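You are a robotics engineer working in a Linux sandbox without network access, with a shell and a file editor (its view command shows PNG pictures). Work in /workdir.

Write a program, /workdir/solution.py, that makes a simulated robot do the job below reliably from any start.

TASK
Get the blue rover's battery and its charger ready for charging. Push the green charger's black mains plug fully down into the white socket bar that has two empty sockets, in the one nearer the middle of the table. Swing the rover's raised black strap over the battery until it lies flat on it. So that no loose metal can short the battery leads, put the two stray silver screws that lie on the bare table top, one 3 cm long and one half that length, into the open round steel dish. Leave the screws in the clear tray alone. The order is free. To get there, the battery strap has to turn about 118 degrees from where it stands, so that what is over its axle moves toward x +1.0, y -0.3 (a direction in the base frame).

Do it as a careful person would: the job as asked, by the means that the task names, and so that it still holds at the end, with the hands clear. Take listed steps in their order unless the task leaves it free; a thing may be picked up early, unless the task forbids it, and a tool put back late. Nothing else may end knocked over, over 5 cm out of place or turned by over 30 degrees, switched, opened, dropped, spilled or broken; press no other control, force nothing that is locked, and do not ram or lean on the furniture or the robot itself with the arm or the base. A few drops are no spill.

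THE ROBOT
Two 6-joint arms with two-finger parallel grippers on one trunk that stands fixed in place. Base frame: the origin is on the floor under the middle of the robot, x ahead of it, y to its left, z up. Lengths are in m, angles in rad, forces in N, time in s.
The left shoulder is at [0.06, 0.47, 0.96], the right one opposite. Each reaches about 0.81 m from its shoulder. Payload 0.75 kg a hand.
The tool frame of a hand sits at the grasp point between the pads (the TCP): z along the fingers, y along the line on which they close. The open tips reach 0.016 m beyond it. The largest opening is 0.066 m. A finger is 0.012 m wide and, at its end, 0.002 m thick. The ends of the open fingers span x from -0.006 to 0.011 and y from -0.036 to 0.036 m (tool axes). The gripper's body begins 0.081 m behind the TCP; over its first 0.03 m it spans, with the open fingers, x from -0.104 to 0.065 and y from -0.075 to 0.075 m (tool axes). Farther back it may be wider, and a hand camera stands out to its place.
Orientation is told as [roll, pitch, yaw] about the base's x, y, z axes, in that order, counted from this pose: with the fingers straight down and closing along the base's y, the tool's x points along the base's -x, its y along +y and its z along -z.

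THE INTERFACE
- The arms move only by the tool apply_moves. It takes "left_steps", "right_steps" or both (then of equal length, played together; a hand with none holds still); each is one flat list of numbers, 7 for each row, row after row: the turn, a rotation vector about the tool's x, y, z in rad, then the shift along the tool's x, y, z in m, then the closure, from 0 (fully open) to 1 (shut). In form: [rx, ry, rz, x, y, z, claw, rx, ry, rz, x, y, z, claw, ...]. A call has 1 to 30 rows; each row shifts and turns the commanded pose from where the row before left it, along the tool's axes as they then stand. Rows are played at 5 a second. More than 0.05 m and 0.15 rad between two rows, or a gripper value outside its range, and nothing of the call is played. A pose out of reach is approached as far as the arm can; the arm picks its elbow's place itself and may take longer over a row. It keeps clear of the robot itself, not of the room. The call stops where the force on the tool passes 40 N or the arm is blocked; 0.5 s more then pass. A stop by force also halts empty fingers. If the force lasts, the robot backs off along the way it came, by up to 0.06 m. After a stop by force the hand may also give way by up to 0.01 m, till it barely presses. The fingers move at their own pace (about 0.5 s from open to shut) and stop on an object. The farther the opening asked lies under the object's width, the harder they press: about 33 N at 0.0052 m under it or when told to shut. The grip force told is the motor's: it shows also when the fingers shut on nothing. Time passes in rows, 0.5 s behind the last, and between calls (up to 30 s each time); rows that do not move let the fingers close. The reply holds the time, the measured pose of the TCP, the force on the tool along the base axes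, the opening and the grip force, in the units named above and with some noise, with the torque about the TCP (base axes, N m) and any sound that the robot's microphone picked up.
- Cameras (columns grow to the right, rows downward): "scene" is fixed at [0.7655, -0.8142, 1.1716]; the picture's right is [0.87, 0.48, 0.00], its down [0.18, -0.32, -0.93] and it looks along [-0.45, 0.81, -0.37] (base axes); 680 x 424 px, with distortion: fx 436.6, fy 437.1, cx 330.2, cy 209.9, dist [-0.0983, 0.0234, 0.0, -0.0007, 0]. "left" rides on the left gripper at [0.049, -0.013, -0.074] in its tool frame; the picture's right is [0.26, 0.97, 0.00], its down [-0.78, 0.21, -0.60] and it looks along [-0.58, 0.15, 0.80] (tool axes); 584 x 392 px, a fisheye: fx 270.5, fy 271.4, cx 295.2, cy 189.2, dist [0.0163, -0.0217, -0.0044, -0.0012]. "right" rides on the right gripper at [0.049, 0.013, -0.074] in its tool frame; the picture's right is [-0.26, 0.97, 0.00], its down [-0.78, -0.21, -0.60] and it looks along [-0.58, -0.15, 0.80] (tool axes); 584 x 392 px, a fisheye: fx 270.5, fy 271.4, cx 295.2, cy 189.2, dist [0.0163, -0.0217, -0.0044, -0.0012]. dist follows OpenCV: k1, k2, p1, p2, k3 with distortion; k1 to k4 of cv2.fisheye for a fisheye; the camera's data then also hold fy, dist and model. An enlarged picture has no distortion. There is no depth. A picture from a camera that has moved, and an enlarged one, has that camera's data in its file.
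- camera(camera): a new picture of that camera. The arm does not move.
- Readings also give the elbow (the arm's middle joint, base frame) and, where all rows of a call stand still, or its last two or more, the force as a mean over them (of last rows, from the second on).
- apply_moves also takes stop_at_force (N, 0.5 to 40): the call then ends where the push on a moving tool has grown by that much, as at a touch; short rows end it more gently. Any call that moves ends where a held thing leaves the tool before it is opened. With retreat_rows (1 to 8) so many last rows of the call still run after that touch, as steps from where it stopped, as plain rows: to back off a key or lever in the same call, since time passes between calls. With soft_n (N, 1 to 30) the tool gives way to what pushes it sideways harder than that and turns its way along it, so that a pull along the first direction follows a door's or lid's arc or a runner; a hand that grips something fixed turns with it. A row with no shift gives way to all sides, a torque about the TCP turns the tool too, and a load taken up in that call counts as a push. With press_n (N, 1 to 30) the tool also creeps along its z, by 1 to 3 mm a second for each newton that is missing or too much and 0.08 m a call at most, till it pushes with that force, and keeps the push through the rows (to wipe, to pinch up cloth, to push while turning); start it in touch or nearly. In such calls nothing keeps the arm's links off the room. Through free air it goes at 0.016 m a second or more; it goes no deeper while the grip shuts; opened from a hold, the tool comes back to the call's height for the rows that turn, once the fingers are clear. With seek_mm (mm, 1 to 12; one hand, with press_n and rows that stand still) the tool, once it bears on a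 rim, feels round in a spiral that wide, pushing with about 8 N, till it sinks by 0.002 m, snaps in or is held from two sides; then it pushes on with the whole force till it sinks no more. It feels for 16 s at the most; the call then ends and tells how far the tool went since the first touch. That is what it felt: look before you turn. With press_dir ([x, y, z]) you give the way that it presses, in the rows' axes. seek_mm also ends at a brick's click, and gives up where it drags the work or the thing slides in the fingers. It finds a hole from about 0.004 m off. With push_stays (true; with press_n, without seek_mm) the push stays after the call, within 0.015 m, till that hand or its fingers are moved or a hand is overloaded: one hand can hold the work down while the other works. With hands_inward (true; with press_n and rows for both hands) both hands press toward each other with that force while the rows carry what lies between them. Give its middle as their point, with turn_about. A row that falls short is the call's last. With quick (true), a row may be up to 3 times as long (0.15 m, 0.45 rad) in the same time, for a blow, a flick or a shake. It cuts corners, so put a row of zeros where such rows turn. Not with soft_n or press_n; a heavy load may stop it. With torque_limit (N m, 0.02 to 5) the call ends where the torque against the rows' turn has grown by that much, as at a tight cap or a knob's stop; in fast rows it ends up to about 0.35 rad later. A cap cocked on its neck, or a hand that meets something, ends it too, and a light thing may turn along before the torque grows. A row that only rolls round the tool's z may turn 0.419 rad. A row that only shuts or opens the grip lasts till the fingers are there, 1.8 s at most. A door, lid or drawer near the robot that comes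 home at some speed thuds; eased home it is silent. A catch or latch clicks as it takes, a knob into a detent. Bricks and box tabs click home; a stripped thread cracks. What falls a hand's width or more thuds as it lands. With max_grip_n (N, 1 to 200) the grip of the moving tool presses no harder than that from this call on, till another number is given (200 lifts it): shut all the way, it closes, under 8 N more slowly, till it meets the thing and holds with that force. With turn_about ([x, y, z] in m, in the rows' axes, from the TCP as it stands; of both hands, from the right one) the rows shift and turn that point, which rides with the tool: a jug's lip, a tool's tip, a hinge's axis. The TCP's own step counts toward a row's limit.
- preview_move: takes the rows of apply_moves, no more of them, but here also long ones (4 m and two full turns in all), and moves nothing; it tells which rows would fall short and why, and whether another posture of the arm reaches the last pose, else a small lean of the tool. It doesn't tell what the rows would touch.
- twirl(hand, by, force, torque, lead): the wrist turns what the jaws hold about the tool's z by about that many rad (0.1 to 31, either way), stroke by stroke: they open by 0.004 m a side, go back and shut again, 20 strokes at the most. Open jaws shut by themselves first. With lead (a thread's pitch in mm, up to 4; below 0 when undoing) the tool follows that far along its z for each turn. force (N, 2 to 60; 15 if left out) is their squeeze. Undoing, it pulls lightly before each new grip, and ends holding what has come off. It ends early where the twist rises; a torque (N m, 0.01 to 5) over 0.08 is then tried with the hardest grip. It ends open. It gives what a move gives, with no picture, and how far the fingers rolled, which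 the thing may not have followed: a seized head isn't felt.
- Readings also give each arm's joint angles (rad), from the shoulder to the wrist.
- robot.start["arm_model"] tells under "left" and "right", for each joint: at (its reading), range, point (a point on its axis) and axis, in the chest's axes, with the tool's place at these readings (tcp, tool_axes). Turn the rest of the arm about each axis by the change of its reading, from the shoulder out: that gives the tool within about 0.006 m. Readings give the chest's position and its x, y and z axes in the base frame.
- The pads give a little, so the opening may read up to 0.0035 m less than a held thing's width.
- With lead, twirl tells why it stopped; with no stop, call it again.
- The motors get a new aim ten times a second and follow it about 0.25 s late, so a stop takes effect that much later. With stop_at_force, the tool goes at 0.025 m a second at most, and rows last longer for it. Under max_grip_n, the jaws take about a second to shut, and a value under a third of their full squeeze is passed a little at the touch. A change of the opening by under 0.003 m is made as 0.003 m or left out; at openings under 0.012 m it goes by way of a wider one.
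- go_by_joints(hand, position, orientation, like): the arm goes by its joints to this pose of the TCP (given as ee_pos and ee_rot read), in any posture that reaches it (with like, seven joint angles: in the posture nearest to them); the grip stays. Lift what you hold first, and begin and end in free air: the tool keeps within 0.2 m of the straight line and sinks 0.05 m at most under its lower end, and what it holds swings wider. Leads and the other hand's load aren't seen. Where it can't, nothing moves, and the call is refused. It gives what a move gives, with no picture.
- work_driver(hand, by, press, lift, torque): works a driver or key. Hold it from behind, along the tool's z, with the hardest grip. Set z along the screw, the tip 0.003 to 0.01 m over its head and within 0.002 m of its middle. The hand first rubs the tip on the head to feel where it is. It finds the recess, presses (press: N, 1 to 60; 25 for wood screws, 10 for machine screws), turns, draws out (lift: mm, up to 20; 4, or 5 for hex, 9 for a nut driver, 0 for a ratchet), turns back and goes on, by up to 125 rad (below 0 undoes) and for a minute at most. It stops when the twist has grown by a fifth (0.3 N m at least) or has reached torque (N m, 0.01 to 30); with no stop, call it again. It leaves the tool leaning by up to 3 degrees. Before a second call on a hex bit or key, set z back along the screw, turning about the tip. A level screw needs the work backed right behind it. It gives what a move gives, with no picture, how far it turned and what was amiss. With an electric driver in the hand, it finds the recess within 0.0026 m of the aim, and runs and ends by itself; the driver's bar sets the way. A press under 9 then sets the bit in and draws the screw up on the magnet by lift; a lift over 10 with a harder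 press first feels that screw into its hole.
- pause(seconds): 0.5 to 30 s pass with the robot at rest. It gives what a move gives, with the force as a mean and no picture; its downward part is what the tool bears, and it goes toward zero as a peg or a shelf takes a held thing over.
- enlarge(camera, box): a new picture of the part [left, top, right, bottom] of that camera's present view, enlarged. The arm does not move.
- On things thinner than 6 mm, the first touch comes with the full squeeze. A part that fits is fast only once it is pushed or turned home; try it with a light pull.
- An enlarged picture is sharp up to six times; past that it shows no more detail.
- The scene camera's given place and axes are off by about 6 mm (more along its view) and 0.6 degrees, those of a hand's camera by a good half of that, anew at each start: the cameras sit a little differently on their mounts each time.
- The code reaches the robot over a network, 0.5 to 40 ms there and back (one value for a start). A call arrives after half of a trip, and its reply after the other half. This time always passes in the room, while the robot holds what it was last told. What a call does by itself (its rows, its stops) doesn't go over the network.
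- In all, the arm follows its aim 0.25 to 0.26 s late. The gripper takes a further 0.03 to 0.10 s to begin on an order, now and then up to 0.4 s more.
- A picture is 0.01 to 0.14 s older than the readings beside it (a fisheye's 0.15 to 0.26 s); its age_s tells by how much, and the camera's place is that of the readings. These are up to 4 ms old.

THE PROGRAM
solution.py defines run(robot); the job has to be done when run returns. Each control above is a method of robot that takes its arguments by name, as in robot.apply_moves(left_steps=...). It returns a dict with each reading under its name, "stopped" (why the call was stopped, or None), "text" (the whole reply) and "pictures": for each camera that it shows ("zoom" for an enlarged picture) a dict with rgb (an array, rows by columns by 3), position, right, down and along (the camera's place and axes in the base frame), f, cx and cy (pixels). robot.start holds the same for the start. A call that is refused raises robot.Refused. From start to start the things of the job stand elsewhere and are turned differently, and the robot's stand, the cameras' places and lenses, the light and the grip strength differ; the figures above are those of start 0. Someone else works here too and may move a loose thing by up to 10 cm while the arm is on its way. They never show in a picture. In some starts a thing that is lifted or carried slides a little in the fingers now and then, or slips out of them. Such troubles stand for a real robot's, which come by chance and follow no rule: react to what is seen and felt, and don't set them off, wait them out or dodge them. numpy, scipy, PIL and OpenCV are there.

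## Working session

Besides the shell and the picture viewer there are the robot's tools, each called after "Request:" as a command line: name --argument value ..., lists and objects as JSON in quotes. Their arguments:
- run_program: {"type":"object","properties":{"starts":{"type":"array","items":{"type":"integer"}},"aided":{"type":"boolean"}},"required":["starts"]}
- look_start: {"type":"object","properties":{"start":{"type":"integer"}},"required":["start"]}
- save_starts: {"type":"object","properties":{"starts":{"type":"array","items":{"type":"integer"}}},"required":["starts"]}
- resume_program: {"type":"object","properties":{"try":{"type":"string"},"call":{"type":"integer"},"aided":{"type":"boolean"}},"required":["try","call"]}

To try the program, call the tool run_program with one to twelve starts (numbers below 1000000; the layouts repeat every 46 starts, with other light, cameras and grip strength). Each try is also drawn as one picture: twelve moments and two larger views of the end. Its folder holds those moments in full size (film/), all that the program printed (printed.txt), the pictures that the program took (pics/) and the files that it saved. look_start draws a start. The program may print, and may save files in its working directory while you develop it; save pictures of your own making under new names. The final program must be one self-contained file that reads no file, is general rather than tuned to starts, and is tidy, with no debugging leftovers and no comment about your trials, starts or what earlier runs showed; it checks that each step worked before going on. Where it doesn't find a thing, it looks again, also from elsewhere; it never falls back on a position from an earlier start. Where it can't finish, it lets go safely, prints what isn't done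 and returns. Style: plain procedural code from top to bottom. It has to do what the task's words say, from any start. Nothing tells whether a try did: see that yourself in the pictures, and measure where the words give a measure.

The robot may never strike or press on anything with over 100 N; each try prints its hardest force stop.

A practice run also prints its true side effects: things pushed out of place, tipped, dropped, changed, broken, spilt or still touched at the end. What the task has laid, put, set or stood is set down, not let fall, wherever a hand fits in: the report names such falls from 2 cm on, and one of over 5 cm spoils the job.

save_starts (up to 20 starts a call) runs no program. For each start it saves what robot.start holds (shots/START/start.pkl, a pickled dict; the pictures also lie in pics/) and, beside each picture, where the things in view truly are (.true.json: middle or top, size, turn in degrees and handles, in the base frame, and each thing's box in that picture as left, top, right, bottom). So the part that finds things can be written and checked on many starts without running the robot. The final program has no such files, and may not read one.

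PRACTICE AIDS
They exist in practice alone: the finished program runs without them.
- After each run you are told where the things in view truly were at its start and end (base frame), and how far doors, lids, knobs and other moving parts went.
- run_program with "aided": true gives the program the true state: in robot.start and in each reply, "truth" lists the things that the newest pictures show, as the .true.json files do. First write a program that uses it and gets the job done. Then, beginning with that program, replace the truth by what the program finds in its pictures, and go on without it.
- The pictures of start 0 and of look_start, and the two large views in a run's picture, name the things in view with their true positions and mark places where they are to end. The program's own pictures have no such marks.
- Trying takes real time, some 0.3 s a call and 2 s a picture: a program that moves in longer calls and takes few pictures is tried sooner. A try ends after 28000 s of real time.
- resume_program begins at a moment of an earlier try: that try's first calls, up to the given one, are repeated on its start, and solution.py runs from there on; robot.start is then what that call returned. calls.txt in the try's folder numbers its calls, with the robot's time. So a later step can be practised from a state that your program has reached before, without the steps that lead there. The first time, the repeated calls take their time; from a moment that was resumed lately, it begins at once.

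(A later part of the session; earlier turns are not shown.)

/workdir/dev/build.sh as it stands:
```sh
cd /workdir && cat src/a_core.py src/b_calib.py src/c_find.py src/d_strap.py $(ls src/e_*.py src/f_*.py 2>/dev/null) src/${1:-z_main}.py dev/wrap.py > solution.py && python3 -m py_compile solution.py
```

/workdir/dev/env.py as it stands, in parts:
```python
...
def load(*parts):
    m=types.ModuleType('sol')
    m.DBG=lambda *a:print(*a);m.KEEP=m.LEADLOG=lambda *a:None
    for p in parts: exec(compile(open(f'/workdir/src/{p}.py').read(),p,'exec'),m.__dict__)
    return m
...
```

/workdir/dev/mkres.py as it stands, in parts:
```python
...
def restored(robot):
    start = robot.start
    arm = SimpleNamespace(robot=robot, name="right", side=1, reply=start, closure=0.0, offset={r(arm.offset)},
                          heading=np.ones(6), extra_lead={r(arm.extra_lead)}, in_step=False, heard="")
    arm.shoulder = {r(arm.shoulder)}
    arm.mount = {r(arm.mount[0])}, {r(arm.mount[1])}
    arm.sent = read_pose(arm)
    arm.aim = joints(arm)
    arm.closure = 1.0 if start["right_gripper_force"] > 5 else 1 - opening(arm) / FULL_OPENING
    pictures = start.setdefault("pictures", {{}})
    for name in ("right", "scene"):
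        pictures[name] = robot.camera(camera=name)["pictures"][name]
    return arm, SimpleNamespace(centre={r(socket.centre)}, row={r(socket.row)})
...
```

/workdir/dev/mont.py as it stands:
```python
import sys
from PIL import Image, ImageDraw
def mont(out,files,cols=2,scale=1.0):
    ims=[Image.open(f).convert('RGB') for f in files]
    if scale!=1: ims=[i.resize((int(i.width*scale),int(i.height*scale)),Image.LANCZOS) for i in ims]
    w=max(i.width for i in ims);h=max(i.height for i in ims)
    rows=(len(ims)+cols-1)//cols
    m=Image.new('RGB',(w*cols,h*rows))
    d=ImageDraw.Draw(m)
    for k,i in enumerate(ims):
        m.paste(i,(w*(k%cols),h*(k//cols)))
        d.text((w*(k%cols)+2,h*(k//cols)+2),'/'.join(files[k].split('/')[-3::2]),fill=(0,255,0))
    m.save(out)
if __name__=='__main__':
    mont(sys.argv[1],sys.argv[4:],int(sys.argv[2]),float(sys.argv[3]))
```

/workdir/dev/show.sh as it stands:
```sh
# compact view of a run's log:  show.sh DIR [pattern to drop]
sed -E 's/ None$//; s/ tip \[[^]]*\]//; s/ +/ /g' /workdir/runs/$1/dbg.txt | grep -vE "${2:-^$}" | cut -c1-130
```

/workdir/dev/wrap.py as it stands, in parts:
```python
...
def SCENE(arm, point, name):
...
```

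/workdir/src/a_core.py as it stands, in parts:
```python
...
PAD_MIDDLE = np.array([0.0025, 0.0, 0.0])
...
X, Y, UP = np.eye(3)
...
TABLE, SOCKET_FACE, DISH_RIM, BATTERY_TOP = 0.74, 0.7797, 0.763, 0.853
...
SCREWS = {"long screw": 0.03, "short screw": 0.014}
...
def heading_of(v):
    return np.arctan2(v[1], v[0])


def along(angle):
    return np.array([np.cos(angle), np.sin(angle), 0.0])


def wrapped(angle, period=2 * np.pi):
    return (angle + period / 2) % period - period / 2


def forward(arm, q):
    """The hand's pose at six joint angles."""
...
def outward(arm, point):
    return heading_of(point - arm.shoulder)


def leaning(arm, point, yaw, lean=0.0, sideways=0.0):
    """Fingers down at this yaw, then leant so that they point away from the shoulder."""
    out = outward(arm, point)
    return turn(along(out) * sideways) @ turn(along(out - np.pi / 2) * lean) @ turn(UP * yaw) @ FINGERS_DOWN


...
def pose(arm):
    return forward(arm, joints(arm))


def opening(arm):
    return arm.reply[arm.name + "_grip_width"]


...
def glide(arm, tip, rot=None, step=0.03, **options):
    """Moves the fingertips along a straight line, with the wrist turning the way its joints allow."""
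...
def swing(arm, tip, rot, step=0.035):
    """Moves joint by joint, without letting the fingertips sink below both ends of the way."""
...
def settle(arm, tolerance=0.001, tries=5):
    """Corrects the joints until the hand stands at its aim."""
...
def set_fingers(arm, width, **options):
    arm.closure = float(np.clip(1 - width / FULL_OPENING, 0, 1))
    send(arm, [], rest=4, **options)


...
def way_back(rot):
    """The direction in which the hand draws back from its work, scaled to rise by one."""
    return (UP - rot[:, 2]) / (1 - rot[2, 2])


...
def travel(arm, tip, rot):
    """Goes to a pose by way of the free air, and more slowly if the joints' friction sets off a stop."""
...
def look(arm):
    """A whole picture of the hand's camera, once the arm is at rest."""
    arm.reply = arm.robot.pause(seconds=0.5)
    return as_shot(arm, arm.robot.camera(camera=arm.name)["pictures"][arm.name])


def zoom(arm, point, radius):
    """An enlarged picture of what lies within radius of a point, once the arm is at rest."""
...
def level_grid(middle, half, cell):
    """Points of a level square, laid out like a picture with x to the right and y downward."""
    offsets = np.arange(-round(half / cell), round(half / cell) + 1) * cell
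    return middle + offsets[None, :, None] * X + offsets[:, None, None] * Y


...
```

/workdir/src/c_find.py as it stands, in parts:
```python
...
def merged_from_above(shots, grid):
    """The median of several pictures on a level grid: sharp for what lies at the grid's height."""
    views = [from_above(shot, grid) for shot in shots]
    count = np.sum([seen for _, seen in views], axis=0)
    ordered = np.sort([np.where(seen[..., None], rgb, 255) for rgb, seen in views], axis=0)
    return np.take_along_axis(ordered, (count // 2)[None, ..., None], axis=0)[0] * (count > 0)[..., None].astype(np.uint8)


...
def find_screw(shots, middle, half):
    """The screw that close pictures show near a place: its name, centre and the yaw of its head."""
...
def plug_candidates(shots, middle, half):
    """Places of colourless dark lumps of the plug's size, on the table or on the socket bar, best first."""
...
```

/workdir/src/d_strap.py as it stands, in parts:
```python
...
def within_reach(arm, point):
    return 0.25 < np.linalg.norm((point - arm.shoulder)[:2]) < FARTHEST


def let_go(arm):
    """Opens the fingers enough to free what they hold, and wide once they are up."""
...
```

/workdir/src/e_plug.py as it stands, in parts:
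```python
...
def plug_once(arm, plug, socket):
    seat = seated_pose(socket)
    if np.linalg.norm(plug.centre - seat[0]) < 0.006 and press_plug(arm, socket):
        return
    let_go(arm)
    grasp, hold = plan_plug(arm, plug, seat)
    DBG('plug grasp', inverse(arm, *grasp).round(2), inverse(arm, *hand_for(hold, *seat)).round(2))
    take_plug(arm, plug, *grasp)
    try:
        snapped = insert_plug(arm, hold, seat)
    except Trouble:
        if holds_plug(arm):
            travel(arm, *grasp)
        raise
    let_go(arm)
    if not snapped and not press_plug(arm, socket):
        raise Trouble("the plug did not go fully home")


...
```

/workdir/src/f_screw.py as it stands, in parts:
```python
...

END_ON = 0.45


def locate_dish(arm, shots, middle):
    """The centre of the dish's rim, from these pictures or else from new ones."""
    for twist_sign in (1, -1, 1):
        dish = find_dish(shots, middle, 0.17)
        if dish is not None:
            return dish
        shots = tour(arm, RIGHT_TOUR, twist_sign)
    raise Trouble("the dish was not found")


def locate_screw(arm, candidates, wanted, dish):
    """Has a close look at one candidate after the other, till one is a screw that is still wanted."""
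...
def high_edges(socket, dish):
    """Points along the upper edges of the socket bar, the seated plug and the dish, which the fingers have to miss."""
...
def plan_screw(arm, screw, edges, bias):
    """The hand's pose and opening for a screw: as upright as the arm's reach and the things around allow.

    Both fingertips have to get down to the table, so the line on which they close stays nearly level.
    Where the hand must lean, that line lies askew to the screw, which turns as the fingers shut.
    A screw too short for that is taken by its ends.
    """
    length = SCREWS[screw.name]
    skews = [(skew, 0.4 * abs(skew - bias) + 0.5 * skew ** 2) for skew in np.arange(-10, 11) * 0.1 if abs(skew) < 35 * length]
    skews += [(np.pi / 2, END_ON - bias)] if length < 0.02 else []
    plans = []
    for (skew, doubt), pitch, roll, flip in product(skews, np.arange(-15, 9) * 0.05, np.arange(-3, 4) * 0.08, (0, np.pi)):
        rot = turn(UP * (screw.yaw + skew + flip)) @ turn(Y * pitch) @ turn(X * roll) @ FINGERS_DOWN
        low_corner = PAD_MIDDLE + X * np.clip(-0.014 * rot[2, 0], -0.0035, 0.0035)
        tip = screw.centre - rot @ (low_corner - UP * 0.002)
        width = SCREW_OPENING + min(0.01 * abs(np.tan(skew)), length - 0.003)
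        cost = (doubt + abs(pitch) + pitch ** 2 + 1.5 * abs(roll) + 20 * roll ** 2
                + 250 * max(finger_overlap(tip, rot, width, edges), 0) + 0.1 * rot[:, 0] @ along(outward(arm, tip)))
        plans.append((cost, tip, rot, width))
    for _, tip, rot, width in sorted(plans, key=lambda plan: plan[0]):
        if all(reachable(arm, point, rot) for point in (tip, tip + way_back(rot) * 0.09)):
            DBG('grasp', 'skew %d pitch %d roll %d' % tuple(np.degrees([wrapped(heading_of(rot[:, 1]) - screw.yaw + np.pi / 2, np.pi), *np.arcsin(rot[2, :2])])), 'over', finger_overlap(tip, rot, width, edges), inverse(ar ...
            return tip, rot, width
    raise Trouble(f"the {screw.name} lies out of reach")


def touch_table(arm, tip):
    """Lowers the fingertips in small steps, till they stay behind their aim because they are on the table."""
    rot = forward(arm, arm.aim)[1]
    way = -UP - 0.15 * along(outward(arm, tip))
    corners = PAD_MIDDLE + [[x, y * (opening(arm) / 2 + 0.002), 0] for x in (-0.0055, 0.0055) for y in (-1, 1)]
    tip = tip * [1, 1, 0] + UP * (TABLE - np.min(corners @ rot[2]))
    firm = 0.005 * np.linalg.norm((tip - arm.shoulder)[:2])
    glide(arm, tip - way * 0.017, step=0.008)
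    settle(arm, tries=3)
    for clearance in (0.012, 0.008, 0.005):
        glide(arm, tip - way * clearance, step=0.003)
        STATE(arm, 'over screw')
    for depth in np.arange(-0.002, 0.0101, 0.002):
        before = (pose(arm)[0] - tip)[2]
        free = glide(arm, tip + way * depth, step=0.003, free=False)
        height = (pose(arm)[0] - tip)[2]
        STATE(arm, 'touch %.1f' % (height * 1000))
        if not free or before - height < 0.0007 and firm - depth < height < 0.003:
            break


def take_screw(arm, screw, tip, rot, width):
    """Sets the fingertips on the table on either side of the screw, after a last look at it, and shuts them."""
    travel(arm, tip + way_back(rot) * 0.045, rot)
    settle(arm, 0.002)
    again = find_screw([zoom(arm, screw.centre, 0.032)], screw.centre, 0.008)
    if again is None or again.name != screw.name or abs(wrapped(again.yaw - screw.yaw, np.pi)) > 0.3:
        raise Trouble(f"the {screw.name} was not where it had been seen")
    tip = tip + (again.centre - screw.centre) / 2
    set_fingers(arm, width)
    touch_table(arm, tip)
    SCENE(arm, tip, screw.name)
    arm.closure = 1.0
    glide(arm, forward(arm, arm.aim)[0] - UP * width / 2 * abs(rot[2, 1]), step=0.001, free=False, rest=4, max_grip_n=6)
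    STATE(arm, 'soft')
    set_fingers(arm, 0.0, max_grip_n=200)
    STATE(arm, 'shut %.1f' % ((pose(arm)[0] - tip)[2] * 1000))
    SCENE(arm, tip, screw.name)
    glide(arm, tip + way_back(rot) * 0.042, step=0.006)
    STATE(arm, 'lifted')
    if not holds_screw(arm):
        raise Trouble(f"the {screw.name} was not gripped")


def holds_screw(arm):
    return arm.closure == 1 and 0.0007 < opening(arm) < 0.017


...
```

```bash
cd /workdir && sed -i 's/seat\[0\]) < 0.006 and press_plug/seat[0]) < 0.008 and press_plug/' src/e_plug.py && cat > dev/body.py <<'E'
def touch2(arm, tip, firm):
    rot = forward(arm, arm.aim)[1]
    way = -UP - 0.15 * along(outward(arm, tip))
    corners = PAD_MIDDLE + [[x, y * (opening(arm) / 2 + 0.002), 0] for x in (-0.0055, 0.0055) for y in (-1, 1)]
    tip = tip * [1, 1, 0] + UP * (TABLE - np.min(corners @ rot[2]))
    glide(arm, tip - way * 0.017, step=0.008)
    settle(arm, tries=3)
    for clearance in (0.012, 0.008, 0.005):
        glide(arm, tip - way * clearance, step=0.003)
    for depth in np.arange(-0.002, 0.0141, 0.002):
        before = (pose(arm)[0] - tip)[2]
        free = glide(arm, tip + way * depth, step=0.003, free=False)
        height = (pose(arm)[0] - tip)[2]
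        if not free or before - height < 0.0007 and firm - depth < height < 0.003:
            break
    return height


def trial(arm, screw, tip, rot, width, v):
    travel(arm, tip + way_back(rot) * 0.045, rot)
    settle(arm, 0.002)
    again = find_screw([zoom(arm, screw.centre, 0.032)], screw.centre, 0.008)
    if again is not None:
        tip = tip + (again.centre - screw.centre) / 2
    set_fingers(arm, width)
    r = np.linalg.norm((tip - arm.shoulder)[:2])
    h = touch2(arm, tip, 0.005 * r if v in (0, 2) else 0.017 * r * r)
    z0, f0 = pose(arm)[0][2], arm.reply['right_wrist_force'][2]
    ws = []
    if v == 2:
        set_fingers(arm, 0.008)
        ws.append(opening(arm))
        glide(arm, forward(arm, arm.aim)[0] - UP * 0.006, step=0.003, free=False)
    arm.closure = 1.0
    glide(arm, forward(arm, arm.aim)[0] - UP * width / 2 * abs(rot[2, 1]), step=0.001, free=False, rest=4, max_grip_n=(6, 14, 14)[v])
    ws.append(opening(arm)); z1 = pose(arm)[0][2]
    set_fingers(arm, 0.0, max_grip_n=200)
    ws.append(opening(arm)); z2 = pose(arm)[0][2]
    glide(arm, tip + way_back(rot) * 0.042, step=0.006)
    ws.append(opening(arm))
    return 'h %.1f Fz %.0f rise %.1f %.1f w %s' % (h * 1000, f0, (z1 - z0) * 1000, (z2 - z0) * 1000, (np.array(ws) * 1000).round(1))


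def run(robot):
    arm, socket = restored(robot)
    dish = np.array([0.606, -0.284, 0.763])
    rng = np.random.default_rng(1)
    home = np.array([0.588, -0.115, 0.742])
    shift = np.array([0.014, -0.010, 0])
    place = np.array([0.5842, -0.1041, 0.742])
    for k in range(24):
        let_go(arm)
        screw = locate_screw(arm, [place], {"long screw"}, dish)
        if screw is None:
            print('lost', place); break
        tip, rot, width = plan_screw(arm, screw, high_edges(socket, dish), 0)
        text = trial(arm, screw, tip, rot, width, k % 3)
        ok = holds_screw(arm)
        print(k, 'v%d' % (k % 3), 'skew %d pitch %d roll %d' % tuple(np.degrees([wrapped(heading_of(rot[:, 1]) - screw.yaw + np.pi / 2, np.pi), *np.arcsin(rot[2, :2])])), text, 'OK' if ok else 'MISS')
        if ok:
            yaw = outward(arm, home) + rng.choice([-1, 1]) * rng.uniform(0.9, 1.5)
            rot = leaning(arm, home, yaw, 0.42)
            swing(arm, home + UP * 0.03, rot, 0.02)
            glide(arm, home + UP * 0.003, step=0.005)
            set_fingers(arm, 0.012)
        let_go(arm)
        look(arm)
        robot.camera(camera='scene')
        place = np.array(TRUTH['long screw']['centre']) + shift
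E
python3 dev/mkres.py 015_start18 dev/body.py; grep -n "truth" dev/wrap.py | head -3
```

```text
14:    if 'truth' not in arm.robot.start: return
39:        truth = {t['name']: t for t in robot.start.get('truth', [])}
43:                for t in r.get('truth', []) or []: Tap.truth[t['name']] = t
```

Request:
resume_program --try "015_start18" --call 168 --aided true

```text
start 18: the program crashed; ended at 274 s after 4 calls; force stops 0; side effects: none; picture: runs/018_start18/film.png
truly, at the start (base frame, m): battery charger plug middle [0.518, -0.148, 0.761], turned 54.0 degrees; socket middle [0.352, -0.31, 0.768], turned 90.0 degrees; battery strap middle [0.472, 0.259, 0.88], turned to 120.0 degrees (shut -3.0, open 170.0); long screw middle [0.57, -0.094, 0.742], turned 123.0 degrees; steel parts dish middle [0.593, -0.275, 0.752], turned 104.0 degrees; short screw middle [0.42, -0.377, 0.742], turned 101.0 degrees; balance wire middle [0.45, 0.121, 0.798]; motor nut middle [0.441, 0.228, 0.827], turned 75.0 degrees; balance wire middle [0.453, 0.119, 0.799]; balance wire middle [0.456, 0.118, 0.798]; balance wire middle [0.458, 0.118, 0.798]; battery power lead middle [0.484, 0.092, 0.799]; battery return lead middle [0.495, 0.09, 0.796]; balance board middle [0.34, 0.055, 0.744], turned 90.0 degrees; start button middle [0.407, -0.038, 0.788], slid to -0.0 (shut 0.0, open 0.002); drive wheel middle [0.393, 0.258, 0.778], turned to 0.0 degrees (shut 0.0, open 360.0)
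truly, at the end (base frame, m): battery charger plug middle [0.352, -0.31, 0.782], turned 90.0 degrees; socket middle [0.352, -0.31, 0.768], turned 90.0 degrees; battery strap middle [0.519, 0.246, 0.852], turned to -0.4 degrees (shut -3.0, open 170.0); long screw middle [0.57, -0.094, 0.742], turned 123.0 degrees; steel parts dish middle [0.593, -0.275, 0.752], turned 104.0 degrees; short screw middle [0.42, -0.377, 0.742], turned 101.0 degrees; charger mode switch middle [0.407, -0.08, 0.789], slid to 0.0 (shut 0.0, open 0.01); start button middle [0.407, -0.038, 0.788], slid to -0.0 (shut 0.0, open 0.002); charge current dial middle [0.408, -0.121, 0.793], turned to 0.0 degrees (shut 0.0, open 180.0); yellow battery plug middle [0.5, -0.021, 0.747], turned -90.0 degrees; main switch middle [0.605, -0.04, 0.774], slid to 0.0 (shut 0.0, open 0.01); battery charger middle [0.385, -0.085, 0.762], turned 90.0 degrees; battery power lead middle [0.485, 0.091, 0.798]; battery return lead middle [0.496, 0.09, 0.796]; white balance plug middle [0.456, 0.022, 0.743], turned 20.0 degrees; switch box middle [0.605, -0.02, 0.755], turned 90.0 degrees
truly, parts that move: battery strap turns from -3 (shut) to 170 (open) degrees: 120 at the start, -0.4 to 120 on the way, -0.4 at the end; start button slides from 0 (shut) to 2 (open) mm: -0 at the start, -0 to -0 on the way, -0 at the end; drive wheel turns from 0 (shut) to 360 (open) degrees: 0 at the start, 0 to 0 on the way, 0 at the end; drive wheel turns from 0 (shut) to 360 (open) degrees: 0 at the start, 0 to 0 on the way, 0 at the end; drive wheel turns from 0 (shut) to 360 (open) degrees: 0 at the start, 0 to 0 on the way, 0 at the end; organiser lid turns from 0 (shut) to 92 (open) degrees: 91 at the start, 91 to 91 on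 the way, 91 at the end; drive wheel turns from 0 (shut) to 360 (open) degrees: 0 at the start, 0 to 0 on the way, 0 at the end; drive wheel turns from 0 (shut) to 360 (open) degrees: 0 at the start, 0 to 0 on the way, 0 at the end
Traceback (most recent call last):
  File "solution.py", line 1507, in run
    _inner_run(Tap())
    ~~~~~~~~~~^^^^^^^
  File "solution.py", line 1440, in run
    screw = locate_screw(arm, [place], {"long screw"}, dish)
  File "solution.py", line 1159, in locate_screw
    shots = close_looks(arm, place, 0.042, 0.19, lean=LOOKING_BACK)
  File "solution.py", line 842, in close_looks
    travel(arm, *goal)
    ~~~~~~^^^^^^^^^^^^
  File "solution.py", line 271, in travel
    if swing(arm, above, rot, step) and (tip[2] >= above[2] or glide(arm, tip, rot, step=step / 3)):
       ~~~~~^^^^^^^^^^^^^^^^^^^^^^^
  File "solution.py", line 220, in swing
    return follow(arm, path)
  File "solution.py", line 185, in follow
    done = send(arm, poses, **options)
  File "solution.py", line 166, in send
    arm.reply = arm.robot.apply_moves(**{arm.name + "_steps": steps}, **options)
                ~~~~~~~~~~~~~~~~~~~~~^^^^^^^^^^^^^^^^^^^^^^^^^^^^^^^^^^^^^^^^^^^
  File "solution.py", line 1498, in call
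    r = getattr(robot, name)(**k)
Refused: -0.0015151515151514694 is not a number from 0 to 1
```

```bash
cd /workdir && sed -i 's|else 1 - opening(arm) / FULL_OPENING|else max(1 - opening(arm) / FULL_OPENING, 0.0)|' dev/mkres.py && python3 dev/mkres.py 015_start18 dev/body.py
```

```text
(no output)
```

Request:
resume_program --try "015_start18" --call 168 --aided true

```text
start 18: the program ran to its end; ended at 1596 s after 941 calls; force stops 2, the hardest at 40 N; side effects: none; picture: runs/019_start18/film.png
truly, at the start (base frame, m): battery charger plug middle [0.518, -0.148, 0.761], turned 54.0 degrees; socket middle [0.352, -0.31, 0.768], turned 90.0 degrees; battery strap middle [0.472, 0.259, 0.88], turned to 120.0 degrees (shut -3.0, open 170.0); long screw middle [0.57, -0.094, 0.742], turned 123.0 degrees; steel parts dish middle [0.593, -0.275, 0.752], turned 104.0 degrees; short screw middle [0.42, -0.377, 0.742], turned 101.0 degrees; balance wire middle [0.45, 0.121, 0.798]; motor nut middle [0.441, 0.228, 0.827], turned 75.0 degrees; balance wire middle [0.453, 0.119, 0.799]; balance wire middle [0.456, 0.118, 0.798]; balance wire middle [0.458, 0.118, 0.798]; battery power lead middle [0.484, 0.092, 0.799]; battery return lead middle [0.495, 0.09, 0.796]; balance board middle [0.34, 0.055, 0.744], turned 90.0 degrees; start button middle [0.407, -0.038, 0.788], slid to -0.0 (shut 0.0, open 0.002); drive wheel middle [0.393, 0.258, 0.778], turned to 0.0 degrees (shut 0.0, open 360.0)
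truly, at the end (base frame, m): battery charger plug middle [0.352, -0.31, 0.782], turned 90.0 degrees; socket middle [0.352, -0.31, 0.768], turned 90.0 degrees; battery strap middle [0.519, 0.246, 0.852], turned to -0.4 degrees (shut -3.0, open 170.0); long screw middle [0.571, -0.103, 0.742], turned 141.0 degrees; steel parts dish middle [0.593, -0.275, 0.752], turned 104.0 degrees; short screw middle [0.42, -0.377, 0.742], turned 101.0 degrees; main switch middle [0.607, -0.037, 0.774], slid to 0.0 (shut 0.0, open 0.01); switch box middle [0.606, -0.017, 0.755], turned 91.0 degrees; charge current dial middle [0.408, -0.121, 0.793], turned to 0.0 degrees (shut 0.0, open 180.0); yellow battery plug middle [0.5, -0.021, 0.747], turned -90.0 degrees; charger mode switch middle [0.407, -0.08, 0.789], slid to 0.0 (shut 0.0, open 0.01); wire offcut middle [0.675, -0.118, 0.741], turned 48.0 degrees; start button middle [0.407, -0.038, 0.788], slid to -0.0 (shut 0.0, open 0.002); battery charger middle [0.385, -0.085, 0.762], turned 90.0 degrees; white balance plug middle [0.456, 0.022, 0.743], turned 20.0 degrees; cross screwdriver middle [0.69, -0.23, 0.755], turned 95.0 degrees
truly, parts that move: battery strap turns from -3 (shut) to 170 (open) degrees: 120 at the start, -0.4 to 120 on the way, -0.4 at the end; start button slides from 0 (shut) to 2 (open) mm: -0 at the start, -0 to -0 on the way, -0 at the end; drive wheel turns from 0 (shut) to 360 (open) degrees: 0 at the start, 0 to 0 on the way, 0 at the end; charger mode switch slides from 0 (shut) to 10 (open) mm: 0 at the start, 0 to 0 on the way, 0 at the end; charge current dial turns from 0 (shut) to 180 (open) degrees: 0 at the start, 0 to 0 on the way, 0 at the end; main switch slides from 0 (shut) to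 10 (open) mm: 0 at the start, 0 to 0 on the way, 0 at the end; tape lock slides from 0 (shut) to 6 (open) mm: 0 at the start, 0 to 0 on the way, 0 at the end; kitchen scale tare button slides from 0 (shut) to 2 (open) mm: -0 at the start, -0 to -0 on the way, -0 at the end
0 v0 skew 45 pitch -22 roll 0 h -2.8 Fz 11 rise -0.2 0.3 w [16.8  2.8  0. ] MISS
1 v1 skew 0 pitch -22 roll 0 h -3.2 Fz 12 rise 0.2 0.2 w [3.9 3.9 3.9] OK
2 v2 skew 28 pitch -17 roll 0 h -3.2 Fz 11 rise 0.3 0.3 w [8.7 3.6 3.1 3.1] OK
3 v0 skew -5 pitch -20 roll 0 h -3.2 Fz 10 rise -0.1 0.2 w [10.1  3.6  3.6] OK
4 v1 skew -17 pitch -20 roll 0 h -3.4 Fz 16 rise 0.3 0.3 w [3.9 3.1 3.1] OK
5 v2 skew -22 pitch -22 roll 0 h 0.4 Fz 5 rise -0.7 0.5 w [7.  2.8 0.  0. ] MISS
6 v0 skew -22 pitch -22 roll 0 h -3.4 Fz 11 rise 0.2 0.1 w [3.9 3.4 3.4] OK
7 v1 skew 11 pitch -22 roll 0 h -3.0 Fz 13 rise 0.4 0.3 w [3.4 2.8 2.8] OK
8 v2 skew -22 pitch -20 roll 0 h -3.6 Fz 12 rise 0.6 0.4 w [8.4 4.2 3.6 3.6] OK
9 v0 skew 24 pitch -20 roll 4 h -3.0 Fz 11 rise -0.3 1.0 w [12.9  2.8  2.8] OK
10 v1 skew 28 pitch -20 roll 0 h -3.1 Fz 14 rise 0.2 0.2 w [3.6 3.4 0. ] MISS
11 v2 skew 0 pitch -20 roll 0 h -3.1 Fz 12 rise 0.4 0.3 w [8.1 3.9 3.6 3.6] OK
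12 v0 skew -34 pitch -20 roll 0 h -3.3 Fz 11 rise 0.1 0.4 w [15.4  3.9  3.9] OK
13 v1 skew 34 pitch -22 roll 0 h -2.8 Fz 13 rise -0.0 -0.0 w [0. 0. 0.] MISS
14 v2 skew 11 pitch -25 roll 0 h -3.4 Fz 13 rise 0.4 0.4 w [9.  3.9 3.4 3.4] OK
15 v0 skew 17 pitch -22 roll 0 h -2.9 Fz 10 rise -0.1 -0.1 w [12.  0.  0.] MISS
16 v1 skew 11 pitch -25 roll 0 h -3.3 Fz 14 rise 0.1 0.1 w [0. 0. 0.] MISS
17 v2 skew 0 pitch -31 roll 0 h -3.3 Fz 10 rise 0.9 0.9 w [8.7 3.4 2.8 2.8] OK
18 v0 skew 17 pitch -22 roll 0 h -2.8 Fz 11 rise -0.2 -0.3 w [10.9  2.   0. ] MISS
19 v1 skew 0 pitch -20 roll 0 h -3.4 Fz 16 rise 0.4 0.4 w [4.2 3.9 3.6] OK
20 v2 skew 11 pitch -22 roll 0 h -3.0 Fz 12 rise 0.2 0.2 w [9.  4.2 3.6 3.6] OK
21 v0 skew 28 pitch -22 roll 0 h -3.2 Fz 10 rise 0.4 0.4 w [3.1 3.1 0. ] MISS
22 v1 skew 5 pitch -31 roll 0 h -0.4 Fz 10 rise -2.9 -2.9 w [3.9 3.6 3.6] OK
23 v2 skew 17 pitch -20 roll 0 h -2.9 Fz 11 rise 0.4 0.4 w [9.5 3.4 3.1 3.1] OK
```

```bash
cd /workdir && cat > dev/t22.py <<'E'
import sys,pickle,numpy as np
start,log,truth,kept,lead=pickle.load(open(f'/workdir/runs/{sys.argv[1]}/calls.pkl','rb'))
last=None;k=-1;want=False
for i,(name,a,r) in enumerate(log):
    t=[t for t in r.get('truth',[]) or [] if t['name']=='long screw']
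    if a.get('max_grip_n') not in (None,200):
        k+=1; before=last; hand=r['right_ee_pos']; yaw=np.degrees(r['right_ee_rot'][2]); want=True
    if t:
        last=t[0]
        if want and name=='camera':
            want=False
            if str(k) in sys.argv[2:]: print(k,i,before['centre'],before['yaw'],'->',last['centre'],last['yaw'],'hand',np.round(hand,4),round(yaw))
E
python3 dev/t22.py 019_start18 0 5 10 13 15 16 18 21; sh dev/show.sh 019_start18 | grep -E "stop" | cut -c1-100
```

```text
0 37 [0.57, -0.094, 0.742] 123.0 -> [0.575, -0.091, 0.742] 179.0 hand [ 0.5737 -0.1092  0.7547] -11
5 239 [0.58, -0.101, 0.742] -81.0 -> [0.581, -0.1, 0.742] -89.0 hand [ 0.5848 -0.1075  0.7609] 71
10 441 [0.567, -0.105, 0.742] 145.0 -> [0.569, -0.103, 0.742] 172.0 hand [ 0.5738 -0.1183  0.7549] -10
13 558 [0.578, -0.097, 0.742] 144.0 -> [0.599, -0.097, 0.742] 178.0 hand [ 0.5852 -0.1095  0.7544] -4
15 634 [0.572, -0.097, 0.742] 153.0 -> [0.592, -0.084, 0.742] -179.0 hand [ 0.5762 -0.112   0.7546] -9
16 669 [0.592, -0.084, 0.742] -179.0 -> [0.61, -0.079, 0.742] -167.0 hand [ 0.5977 -0.095   0.7534] 8
18 742 [0.573, -0.099, 0.742] 154.0 -> [0.578, -0.104, 0.742] -170.0 hand [ 0.5761 -0.1144  0.7547] -9
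21 860 [0.574, -0.094, 0.742] 149.0 -> [0.611, -0.071, 0.742] -166.0 hand [ 0.5789 -0.1079  0.7546] -4
33 stop stopped in row 4 (right hand): the held thing left the tool; the commanded pose is now the m
437 stop stopped in row 5 (right hand): the held thing left the tool; the commanded pose is now the 
629 stop stopped in row 2 (right hand): the force on the tool passed its limit at 40 N (the readings
737 stop stopped in row 2 (right hand): the force on the tool passed its limit at 40 N (the readings
778 stop stopped in row 24 (right hand): the held thing left the tool; the commanded pose is now the
856 stop stopped in row 4 (right hand): the held thing left the tool; the commanded pose is now the 
```

```bash
cd /workdir && python3 - <<'E'
s=open('dev/body.py').read()
s=s.replace("h = touch2(arm, tip, 0.005 * r if v in (0, 2) else 0.017 * r * r)","h = touch2(arm, tip, 0.015 * r * r)")
s=s.replace("    if v == 2:\n","    if v == 9:\n").replace("(6, 14, 14)[v]","14")
s=s.replace("        text = trial(arm, screw, tip, rot, width, k % 3)","        tip = tip + along(screw.yaw) * (0.012, 0.007)[k % 2]\n        text = trial(arm, screw, tip, rot, width, k % 2)")
s=s.replace("'v%d' % (k % 3)","'v%d head %d' % (k % 2, np.degrees(wrapped(screw.yaw - outward(arm, tip))))")
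s=s.replace("home = np.array([0.588, -0.115, 0.742])","home = np.array([0.61, -0.14, 0.742])")
s=s.replace("""            yaw = outward(arm, home) + rng.choice([-1, 1]) * rng.uniform(0.9, 1.5)
""","""            yaw = outward(arm, home) + rng.choice([-1, 1]) * rng.uniform(1.0, 2.1)
""")
s=s.replace("rng = np.random.default_rng(1)","rng = np.random.default_rng(2)")
s=s.replace("'h %.1f Fz %.0f rise %.1f %.1f w %s' % (h * 1000, f0, (z1 - z0) * 1000, (z2 - z0) * 1000,","'h %.0f rise %.0f w %s' % (h * 1000, (z2 - z0) * 1000,")
open('dev/body.py','w').write(s)
E
python3 dev/mkres.py 015_start18 dev/body.py
```

```text
(no output)
```

Request:
resume_program --try "015_start18" --call 168 --aided true

```text
start 18: the program ran to its end; ended at 1740 s after 991 calls; force stops 1, the hardest at 40 N; side effects: none; picture: runs/020_start18/film.png
truly, at the start (base frame, m): battery charger plug middle [0.518, -0.148, 0.761], turned 54.0 degrees; socket middle [0.352, -0.31, 0.768], turned 90.0 degrees; battery strap middle [0.472, 0.259, 0.88], turned to 120.0 degrees (shut -3.0, open 170.0); long screw middle [0.57, -0.094, 0.742], turned 123.0 degrees; steel parts dish middle [0.593, -0.275, 0.752], turned 104.0 degrees; short screw middle [0.42, -0.377, 0.742], turned 101.0 degrees; balance wire middle [0.45, 0.121, 0.798]; motor nut middle [0.441, 0.228, 0.827], turned 75.0 degrees; balance wire middle [0.453, 0.119, 0.799]; balance wire middle [0.456, 0.118, 0.798]; balance wire middle [0.458, 0.118, 0.798]; battery power lead middle [0.484, 0.092, 0.799]; battery return lead middle [0.495, 0.09, 0.796]; balance board middle [0.34, 0.055, 0.744], turned 90.0 degrees; start button middle [0.407, -0.038, 0.788], slid to -0.0 (shut 0.0, open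 0.002); drive wheel middle [0.393, 0.258, 0.778], turned to 0.0 degrees (shut 0.0, open 360.0)
truly, at the end (base frame, m): battery charger plug middle [0.352, -0.31, 0.782], turned 90.0 degrees; socket middle [0.352, -0.31, 0.768], turned 90.0 degrees; battery strap middle [0.519, 0.246, 0.852], turned to -0.4 degrees (shut -3.0, open 170.0); long screw middle [0.595, -0.124, 0.742], turned 124.0 degrees; steel parts dish middle [0.593, -0.275, 0.752], turned 104.0 degrees; short screw middle [0.42, -0.377, 0.742], turned 101.0 degrees; main switch middle [0.605, -0.04, 0.774], slid to 0.0 (shut 0.0, open 0.01); wire offcut middle [0.675, -0.118, 0.741], turned 48.0 degrees; switch box middle [0.605, -0.02, 0.755], turned 90.0 degrees; charge current dial middle [0.408, -0.121, 0.793], turned to 0.0 degrees (shut 0.0, open 180.0); yellow battery plug middle [0.5, -0.021, 0.747], turned -90.0 degrees; cross screwdriver middle [0.69, -0.23, 0.755], turned 95.0 degrees; charger mode switch middle [0.407, -0.08, 0.789], slid to 0.0 (shut 0.0, open 0.01); start button middle [0.407, -0.038, 0.788], slid to -0.0 (shut 0.0, open 0.002); nut driver middle [0.74, -0.23, 0.755], turned 87.0 degrees; battery charger middle [0.385, -0.085, 0.762], turned 90.0 degrees
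truly, parts that move: battery strap turns from -3 (shut) to 170 (open) degrees: 120 at the start, -0.4 to 120 on the way, -0.4 at the end; start button slides from 0 (shut) to 2 (open) mm: -0 at the start, -0 to -0 on the way, -0 at the end; drive wheel turns from 0 (shut) to 360 (open) degrees: 0 at the start, 0 to 0 on the way, 0 at the end; charger mode switch slides from 0 (shut) to 10 (open) mm: 0 at the start, 0 to 0 on the way, 0 at the end; charge current dial turns from 0 (shut) to 180 (open) degrees: 0 at the start, 0 to 0 on the way, 0 at the end; main switch slides from 0 (shut) to 10 (open) mm: 0 at the start, 0 to 0 on the way, 0 at the end; kitchen scale tare button slides from 0 (shut) to 2 (open) mm: -0 at the start, -0 to -0 on the way, -0 at the end
0 v0 head -87 skew 36 pitch -22 roll 4 h -3 rise -0 w [0. 0. 0.] MISS
1 v1 head -11 skew 0 pitch -14 roll 0 h -3 rise 0 w [5.  4.8 4.8] OK
2 v0 head 87 skew -30 pitch -20 roll -4 h -3 rise -0 w [5.3 4.8 4.8] OK
3 v1 head -104 skew -34 pitch -22 roll 0 h -3 rise 0 w [5.3 4.8 4.8] OK
4 v0 head 94 skew 35 pitch -20 roll 4 h -3 rise -1 w [5.  4.8 4.8] OK
5 v1 head 88 skew -36 pitch -22 roll -4 h -3 rise -0 w [4.5 3.9 3.4] OK
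6 v0 head 52 skew -11 pitch -22 roll 0 h -3 rise 0 w [5.3 4.8 4.8] OK
7 v1 head -67 skew 22 pitch -22 roll 0 h -3 rise 0 w [4.8 4.5 4.5] OK
8 v0 head -78 skew 34 pitch -25 roll 0 h -3 rise 0 w [5.  4.8 4.8] OK
9 v1 head 59 skew -17 pitch -20 roll 0 h -3 rise 0 w [4.2 3.9 3.9] OK
10 v0 head 88 skew -45 pitch -25 roll 0 h -3 rise 0 w [4.8 4.5 4.5] OK
11 v1 head -73 skew 28 pitch -22 roll 0 h -3 rise -0 w [4.2 3.6 3.6] OK
12 v0 head -19 skew 0 pitch -25 roll 0 h -4 rise 1 w [4.2 3.9 3.9] OK
13 v1 head 90 skew 36 pitch -22 roll 4 h -3 rise -0 w [5.  4.8 4.8] OK
14 v0 head 118 skew 22 pitch -22 roll 0 h -3 rise 0 w [4.8 4.5 4.5] OK
15 v1 head 113 skew 28 pitch -22 roll 0 h -3 rise 0 w [5.3 5.  4.8] OK
16 v0 head -77 skew 24 pitch -20 roll 4 h -3 rise 0 w [12.6  4.5  4.5] OK
17 v1 head 102 skew 34 pitch -28 roll 0 h -3 rise 0 w [5.3 4.8 4.8] OK
18 v0 head -71 skew 24 pitch -22 roll 4 h -3 rise -0 w [4.8 4.5 4.5] OK
19 v1 head -73 skew 34 pitch -22 roll 0 h -3 rise 0 w [4.8 4.5 4.5] OK
20 v0 head 46 skew -11 pitch -22 roll 0 h -3 rise 0 w [5.3 4.8 4.8] OK
21 v1 head 59 skew -22 pitch -20 roll 0 h -3 rise 0 w [4.8 4.5 4.5] OK
22 v0 head 101 skew 34 pitch -25 roll 0 h -3 rise 0 w [5.3 4.5 4.5] OK
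23 v1 head 88 skew -45 pitch -25 roll 0 h -3 rise 0 w [4.5 3.9 3.6] OK
```

```bash
cd /workdir && python3 dev/t22.py 020_start18 0; cp dev/body.py dev/body_grasp.py && python3 - <<'E'
s=open('dev/body.py').read()
s=s.replace("for k in range(24)","for k in range(1)").replace("(0.012, 0.007)[k % 2]","0.008")
s=s.replace("    ws = []\n","    ws = []\n    zoom(arm, tip, 0.028); SCENE(arm, tip, 'long screw')\n    for w in (0.016, 0.012, 0.007):\n        set_fingers(arm, w); zoom(arm, tip, 0.028)\n")
s=s.replace("    set_fingers(arm, 0.0, max_grip_n=200)\n","    zoom(arm, tip, 0.028)\n    set_fingers(arm, 0.0, max_grip_n=200)\n")
open('dev/body.py','w').write(s)
E
python3 dev/mkres.py 015_start18 dev/body.py
```

```text
0 39 [0.57, -0.094, 0.742] 123.0 -> [0.551, -0.096, 0.742] -154.0 hand [ 0.5817 -0.1182  0.7548] -22
```

Request:
resume_program --try "015_start18" --call 168 --aided true

```text
start 18: the program ran to its end; ended at 347 s after 58 calls; force stops 0; side effects: none; picture: runs/021_start18/film.png
truly, at the start (base frame, m): battery charger plug middle [0.518, -0.148, 0.761], turned 54.0 degrees; socket middle [0.352, -0.31, 0.768], turned 90.0 degrees; battery strap middle [0.472, 0.259, 0.88], turned to 120.0 degrees (shut -3.0, open 170.0); long screw middle [0.57, -0.094, 0.742], turned 123.0 degrees; steel parts dish middle [0.593, -0.275, 0.752], turned 104.0 degrees; short screw middle [0.42, -0.377, 0.742], turned 101.0 degrees; balance wire middle [0.45, 0.121, 0.798]; motor nut middle [0.441, 0.228, 0.827], turned 75.0 degrees; balance wire middle [0.453, 0.119, 0.799]; balance wire middle [0.456, 0.118, 0.798]; balance wire middle [0.458, 0.118, 0.798]; battery power lead middle [0.484, 0.092, 0.799]; battery return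 lead middle [0.495, 0.09, 0.796]; balance board middle [0.34, 0.055, 0.744], turned 90.0 degrees; start button middle [0.407, -0.038, 0.788], slid to -0.0 (shut 0.0, open 0.002); drive wheel middle [0.393, 0.258, 0.778], turned to 0.0 degrees (shut 0.0, open 360.0)
truly, at the end (base frame, m): battery charger plug middle [0.352, -0.31, 0.782], turned 90.0 degrees; socket middle [0.352, -0.31, 0.768], turned 90.0 degrees; battery strap middle [0.519, 0.246, 0.852], turned to -0.4 degrees (shut -3.0, open 170.0); long screw middle [0.596, -0.148, 0.742], turned -83.0 degrees; steel parts dish middle [0.593, -0.275, 0.752], turned 104.0 degrees; short screw middle [0.42, -0.377, 0.742], turned 101.0 degrees; main switch middle [0.605, -0.04, 0.774], slid to 0.0 (shut 0.0, open 0.01); wire offcut middle [0.675, -0.118, 0.741], turned 48.0 degrees; switch box middle [0.605, -0.02, 0.755], turned 90.0 degrees; charge current dial middle [0.408, -0.121, 0.793], turned to 0.0 degrees (shut 0.0, open 180.0); yellow battery plug middle [0.5, -0.021, 0.747], turned -90.0 degrees; cross screwdriver middle [0.69, -0.23, 0.755], turned 95.0 degrees; charger mode switch middle [0.407, -0.08, 0.789], slid to 0.0 (shut 0.0, open 0.01); start button middle [0.407, -0.038, 0.788], slid to -0.0 (shut 0.0, open 0.002); nut driver middle [0.74, -0.23, 0.755], turned 87.0 degrees; battery charger middle [0.385, -0.085, 0.762], turned 90.0 degrees
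truly, parts that move: battery strap turns from -3 (shut) to 170 (open) degrees: 120 at the start, -0.4 to 120 on the way, -0.4 at the end; start button slides from 0 (shut) to 2 (open) mm: -0 at the start, -0 to -0 on the way, -0 at the end; drive wheel turns from 0 (shut) to 360 (open) degrees: 0 at the start, 0 to 0 on the way, 0 at the end; charger mode switch slides from 0 (shut) to 10 (open) mm: 0 at the start, 0 to 0 on the way, 0 at the end; charge current dial turns from 0 (shut) to 180 (open) degrees: 0 at the start, 0 to 0 on the way, 0 at the end; main switch slides from 0 (shut) to 10 (open) mm: 0 at the start, 0 to 0 on the way, 0 at the end
0 v0 head -87 skew 36 pitch -22 roll 4 h -3 rise -0 w [4.8 4.5 4.5] OK
```

```bash
cd /workdir && ls runs/021_start18/pics/*zoom.png | tail -7 && python3 dev/mont.py dev/a.png 3 0.5 $(ls runs/021_start18/pics/*zoom.png | tail -6)
```

```text
runs/021_start18/pics/219_zoom.png
runs/021_start18/pics/235_zoom.png
runs/021_start18/pics/236_zoom.png
runs/021_start18/pics/239_zoom.png
runs/021_start18/pics/242_zoom.png
runs/021_start18/pics/246_zoom.png
runs/021_start18/pics/249_zoom.png
```

View /workdir/dev/a.png

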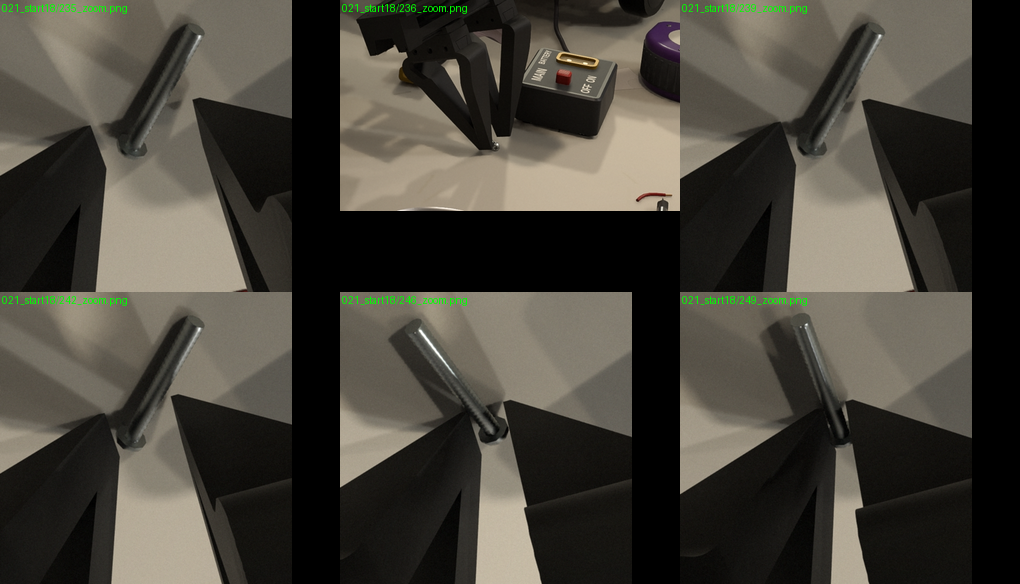

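```bash
cd /workdir && python3 - <<'E'
s=open('src/f_screw.py').read()
s=s.replace('''    Where the hand must lean, that line lies askew to the screw, which turns as the fingers shut.
    A screw too short for that is taken by its ends.
    """
    length = SCREWS[screw.name]
''','''    Where the hand must lean, that line lies askew to the screw, which turns as the fingers shut.
    A screw too short for that is taken by its ends. The pads take in the head, as they can ride up on a bare shank.
    """
    length = SCREWS[screw.name]
    pinched = screw.centre + along(screw.yaw) * (length / 2 - 0.007)
''')
s=s.replace("tip = screw.centre - rot @ (low_corner - UP * 0.002)","tip = pinched - rot @ (low_corner - UP * 0.002)")
s=s.replace("firm = 0.005 * np.linalg.norm((tip - arm.shoulder)[:2])","firm = 0.015 * np.sum((tip - arm.shoulder)[:2] ** 2)")
s=s.replace("np.arange(-0.002, 0.0101, 0.002)","np.arange(-0.002, 0.0141, 0.002)")
s=s.replace("max_grip_n=6)","max_grip_n=14)")
s=s.replace("END_ON = 0.45\n\n\n","").replace("END_ON - bias","0.45 - bias")
s=s.replace("\n\n\n\ndef locate_dish","\n\ndef locate_dish")
open('src/f_screw.py','w').write(s)
E
head -8 src/f_screw.py; cat dev/env.py; sh dev/show.sh 015_start10 | sed -n '1,22p'
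```

```text
# ---------------------------------------------------------------- the screws

def locate_dish(arm, shots, middle):
    """The centre of the dish's rim, from these pictures or else from new ones."""
    for twist_sign in (1, -1, 1):
        dish = find_dish(shots, middle, 0.17)
import sys,pickle,time,glob,os,types
sys.path.insert(0,'/workdir/dev')
import numpy as np
np.set_printoptions(linewidth=200,suppress=True,precision=2)
def load(*parts):
    m=types.ModuleType('sol')
    m.DBG=lambda *a:print(*a);m.KEEP=m.LEADLOG=lambda *a:None
    for p in parts: exec(compile(open(f'/workdir/src/{p}.py').read(),p,'exec'),m.__dict__)
    return m
def fake(m,start,name):
    return m.new_arm(types.SimpleNamespace(start=start),name)
def gauge(m,T,sock):
    """maps true points into the arm's frame, by a yaw about the shoulder"""
    sh=T['right'].shoulder;t=np.array(T['truth']['socket']['centre'])
    R=m.turn(m.UP*(m.heading_of(sock-sh)-m.heading_of(t-sh)))
    return lambda p:sh+R@(np.array(p)-sh)
31 level left 0.004
43 strap height 0.0058
52 strap green [0. 0. 0.]
87 sockets 7 7 7
96 level right 0.0025
105 plug [ 0.3038 -0.0093 0.7573] [ -9.7 5. -11.4] 0.2
105 plug [ 0.2866 -0.0083 0.7913] [-92.1 -0.1 8. ] 0.1667
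114 plug [ 0.6281 -0.0084 0.7943] [-16.6 -32.2 23.5] 0.2333
114 plug [ 0.6302 -0.0094 0.7907] [124.9 -43.7 -11.7] 0.2667
123 plug [ 0.311 -0.1039 0.7955] [80.5 6.9 22.5] 0.275
123 plug [ 0.3262 -0.1089 0.7953] [ 2.8 28.3 5.5] 0.35
132 plug [ 0.6887 -0.3182 0.7694] [142.7 -29.1 16.7] 0.4333
132 plug [ 0.6878 -0.3196 0.7715] [158.3 -25.8 21.5] 0.5833
132 TROUBLE the plug was not found
174 plug [ 0.5013 -0.2233 0.7711] [-103.6 2.8 -0.9] 0.9833
174 plug [ 0.5012 -0.2232 0.771 ] [-103.4 2.9 -0.5] 0.9833
174 plug grasp [ 0.5 0.73 1.4 0.05 0.98 -2.44] [ 0.45 0.27 2.16 -0. 0.71 0.49]
182 refit [ 0.7 -0.6 -1.5] [-0. -0.2 -0.1] 1.0
192 refit [-0.1 0.7 0.3] [ 1.1 -0.1 0.1] 0.7
198 above err [0.5 0.4 0.1] F [-9.3, -4.2, 1.2] w 0.0353
199 in 15.9 err [2.5 2.8 6.9] F [-0.2, 0.9, 22.5] w 0.0352
202 refit [0. 0.1 0.4] [ 1. -0.1 0. ] 0.7
```

```bash
cd /workdir && cat > dev/t23.py <<'E'
from env import *
import cv2
from PIL import Image
m=load('a_core','b_calib','c_find')
ims=[]
for d in sys.argv[1:]:
    start,log,truth,kept,lead=pickle.load(open(f'/workdir/runs/{d}/calls.pkl','rb'))
    _,_,shots,arm,socket=[k for k in kept if k[0]=='tour'][0]
    T={t['name']:t for t in start['truth']}
    name='battery charger plug'
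    p=None
    for n,a,r in [(0,0,start)]+log:
        for t in r.get('truth',[]) or []:
            if t['name']==name and p is None: p=np.array(t['centre'])
    c=m.plug_candidates(shots,np.array([0.53,-0.23,m.TABLE]),0.22)
    c=[q for q in c if m.within_reach(arm,q) and q[0]>socket.centre[0]-0.05]
    print(d,p,[int(1000*np.linalg.norm((q-p)[:2])) for q in c])
    g=m.level_grid(np.array([0.53,-0.23,m.TABLE+0.032]),0.22,0.001)
    ims.append(m.merged_from_above(shots,g))
Image.fromarray(np.hstack(ims[:2])).save('a.png')
E
cd dev && python3 t23.py 015_start10 015_start28 015_start18 015_start24 015_start5 015_start7 014_start1 014_start12 014_start8
```

```text
Traceback (most recent call last):
  File "/workdir/dev/t23.py", line 16, in <module>
    c=[q for q in c if m.within_reach(arm,q) and q[0]>socket.centre[0]-0.05]
                       ^^^^^^^^^^^^^^
AttributeError: module 'sol' has no attribute 'within_reach'
```

View /workdir/dev/a.png

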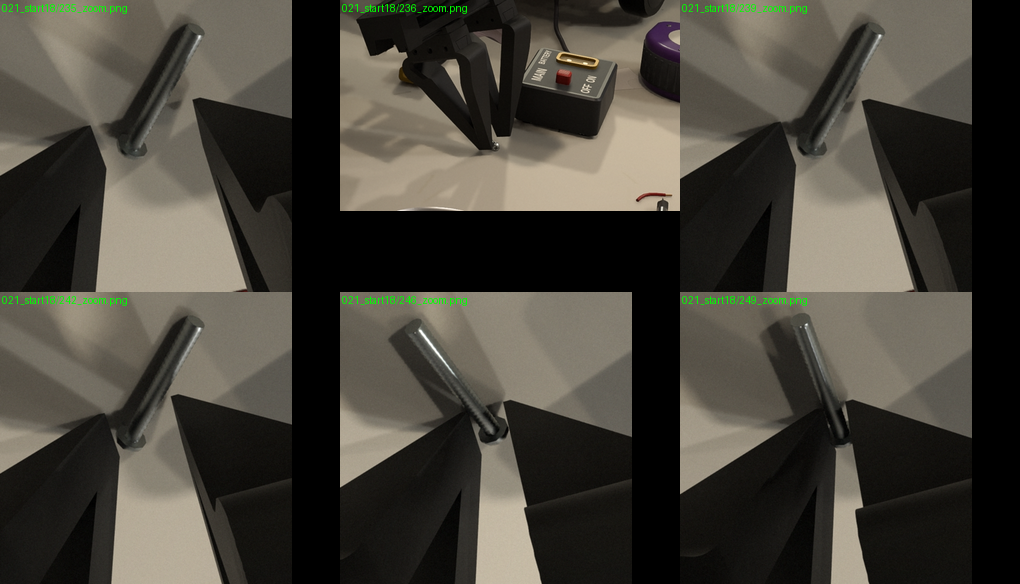

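```bash
cd /workdir/dev && sed -i "s/m=load('a_core','b_calib','c_find')/m=load('a_core','b_calib','c_find','d_strap')/" t23.py && python3 t23.py 015_start10 015_start28 015_start18 015_start24 015_start5 015_start7 014_start1 014_start12 014_start8
```

```text
015_start10 [ 0.49 -0.2   0.76] [265, 232, 208, 211, 186, 20, 136, 249, 167, 133, 99, 149, 219, 136, 200, 283, 284, 209, 155, 183, 245, 246, 96, 195, 17, 116, 213, 136, 130]
015_start28 [ 0.48 -0.14  0.76] [11, 137, 264, 84, 144, 31, 151, 134, 87, 120, 347, 349, 347, 346, 348, 171, 125, 237, 184]
015_start18 [ 0.52 -0.15  0.76] [27, 152, 256, 80, 129, 154, 231, 152, 117, 193, 94, 7, 113, 222]
015_start24 [ 0.48 -0.24  0.76] [8, 8, 10, 112, 159, 264, 135, 136, 233, 218, 27, 195, 232, 206, 210, 200, 185, 208, 123, 170, 177]
015_start5 [ 0.5  -0.28  0.76] [5, 201, 255, 210, 166, 39, 249, 251, 268, 278, 193, 170, 250, 186, 199]
015_start7 [ 0.46 -0.25  0.76] [9, 7, 151, 15, 221, 131, 230, 118, 275, 279, 277, 193, 219, 206, 139, 177, 255, 198, 251, 252]
014_start1 [ 0.55 -0.24  0.76] [6, 7, 5, 6, 5, 296, 202, 128, 30, 32, 172, 239, 244, 169, 172, 213, 212, 112, 145, 243, 245, 244, 189, 166]
014_start12 [ 0.53 -0.21  0.76] [7, 191, 136, 93, 207, 253, 204, 175, 133, 21, 106, 177, 204, 175, 174]
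014_start8 [ 0.45 -0.2   0.76] [2, 3, 256, 281, 280, 280, 13, 170, 171, 233, 148, 181, 158, 141, 288, 262, 215, 230, 241]
```

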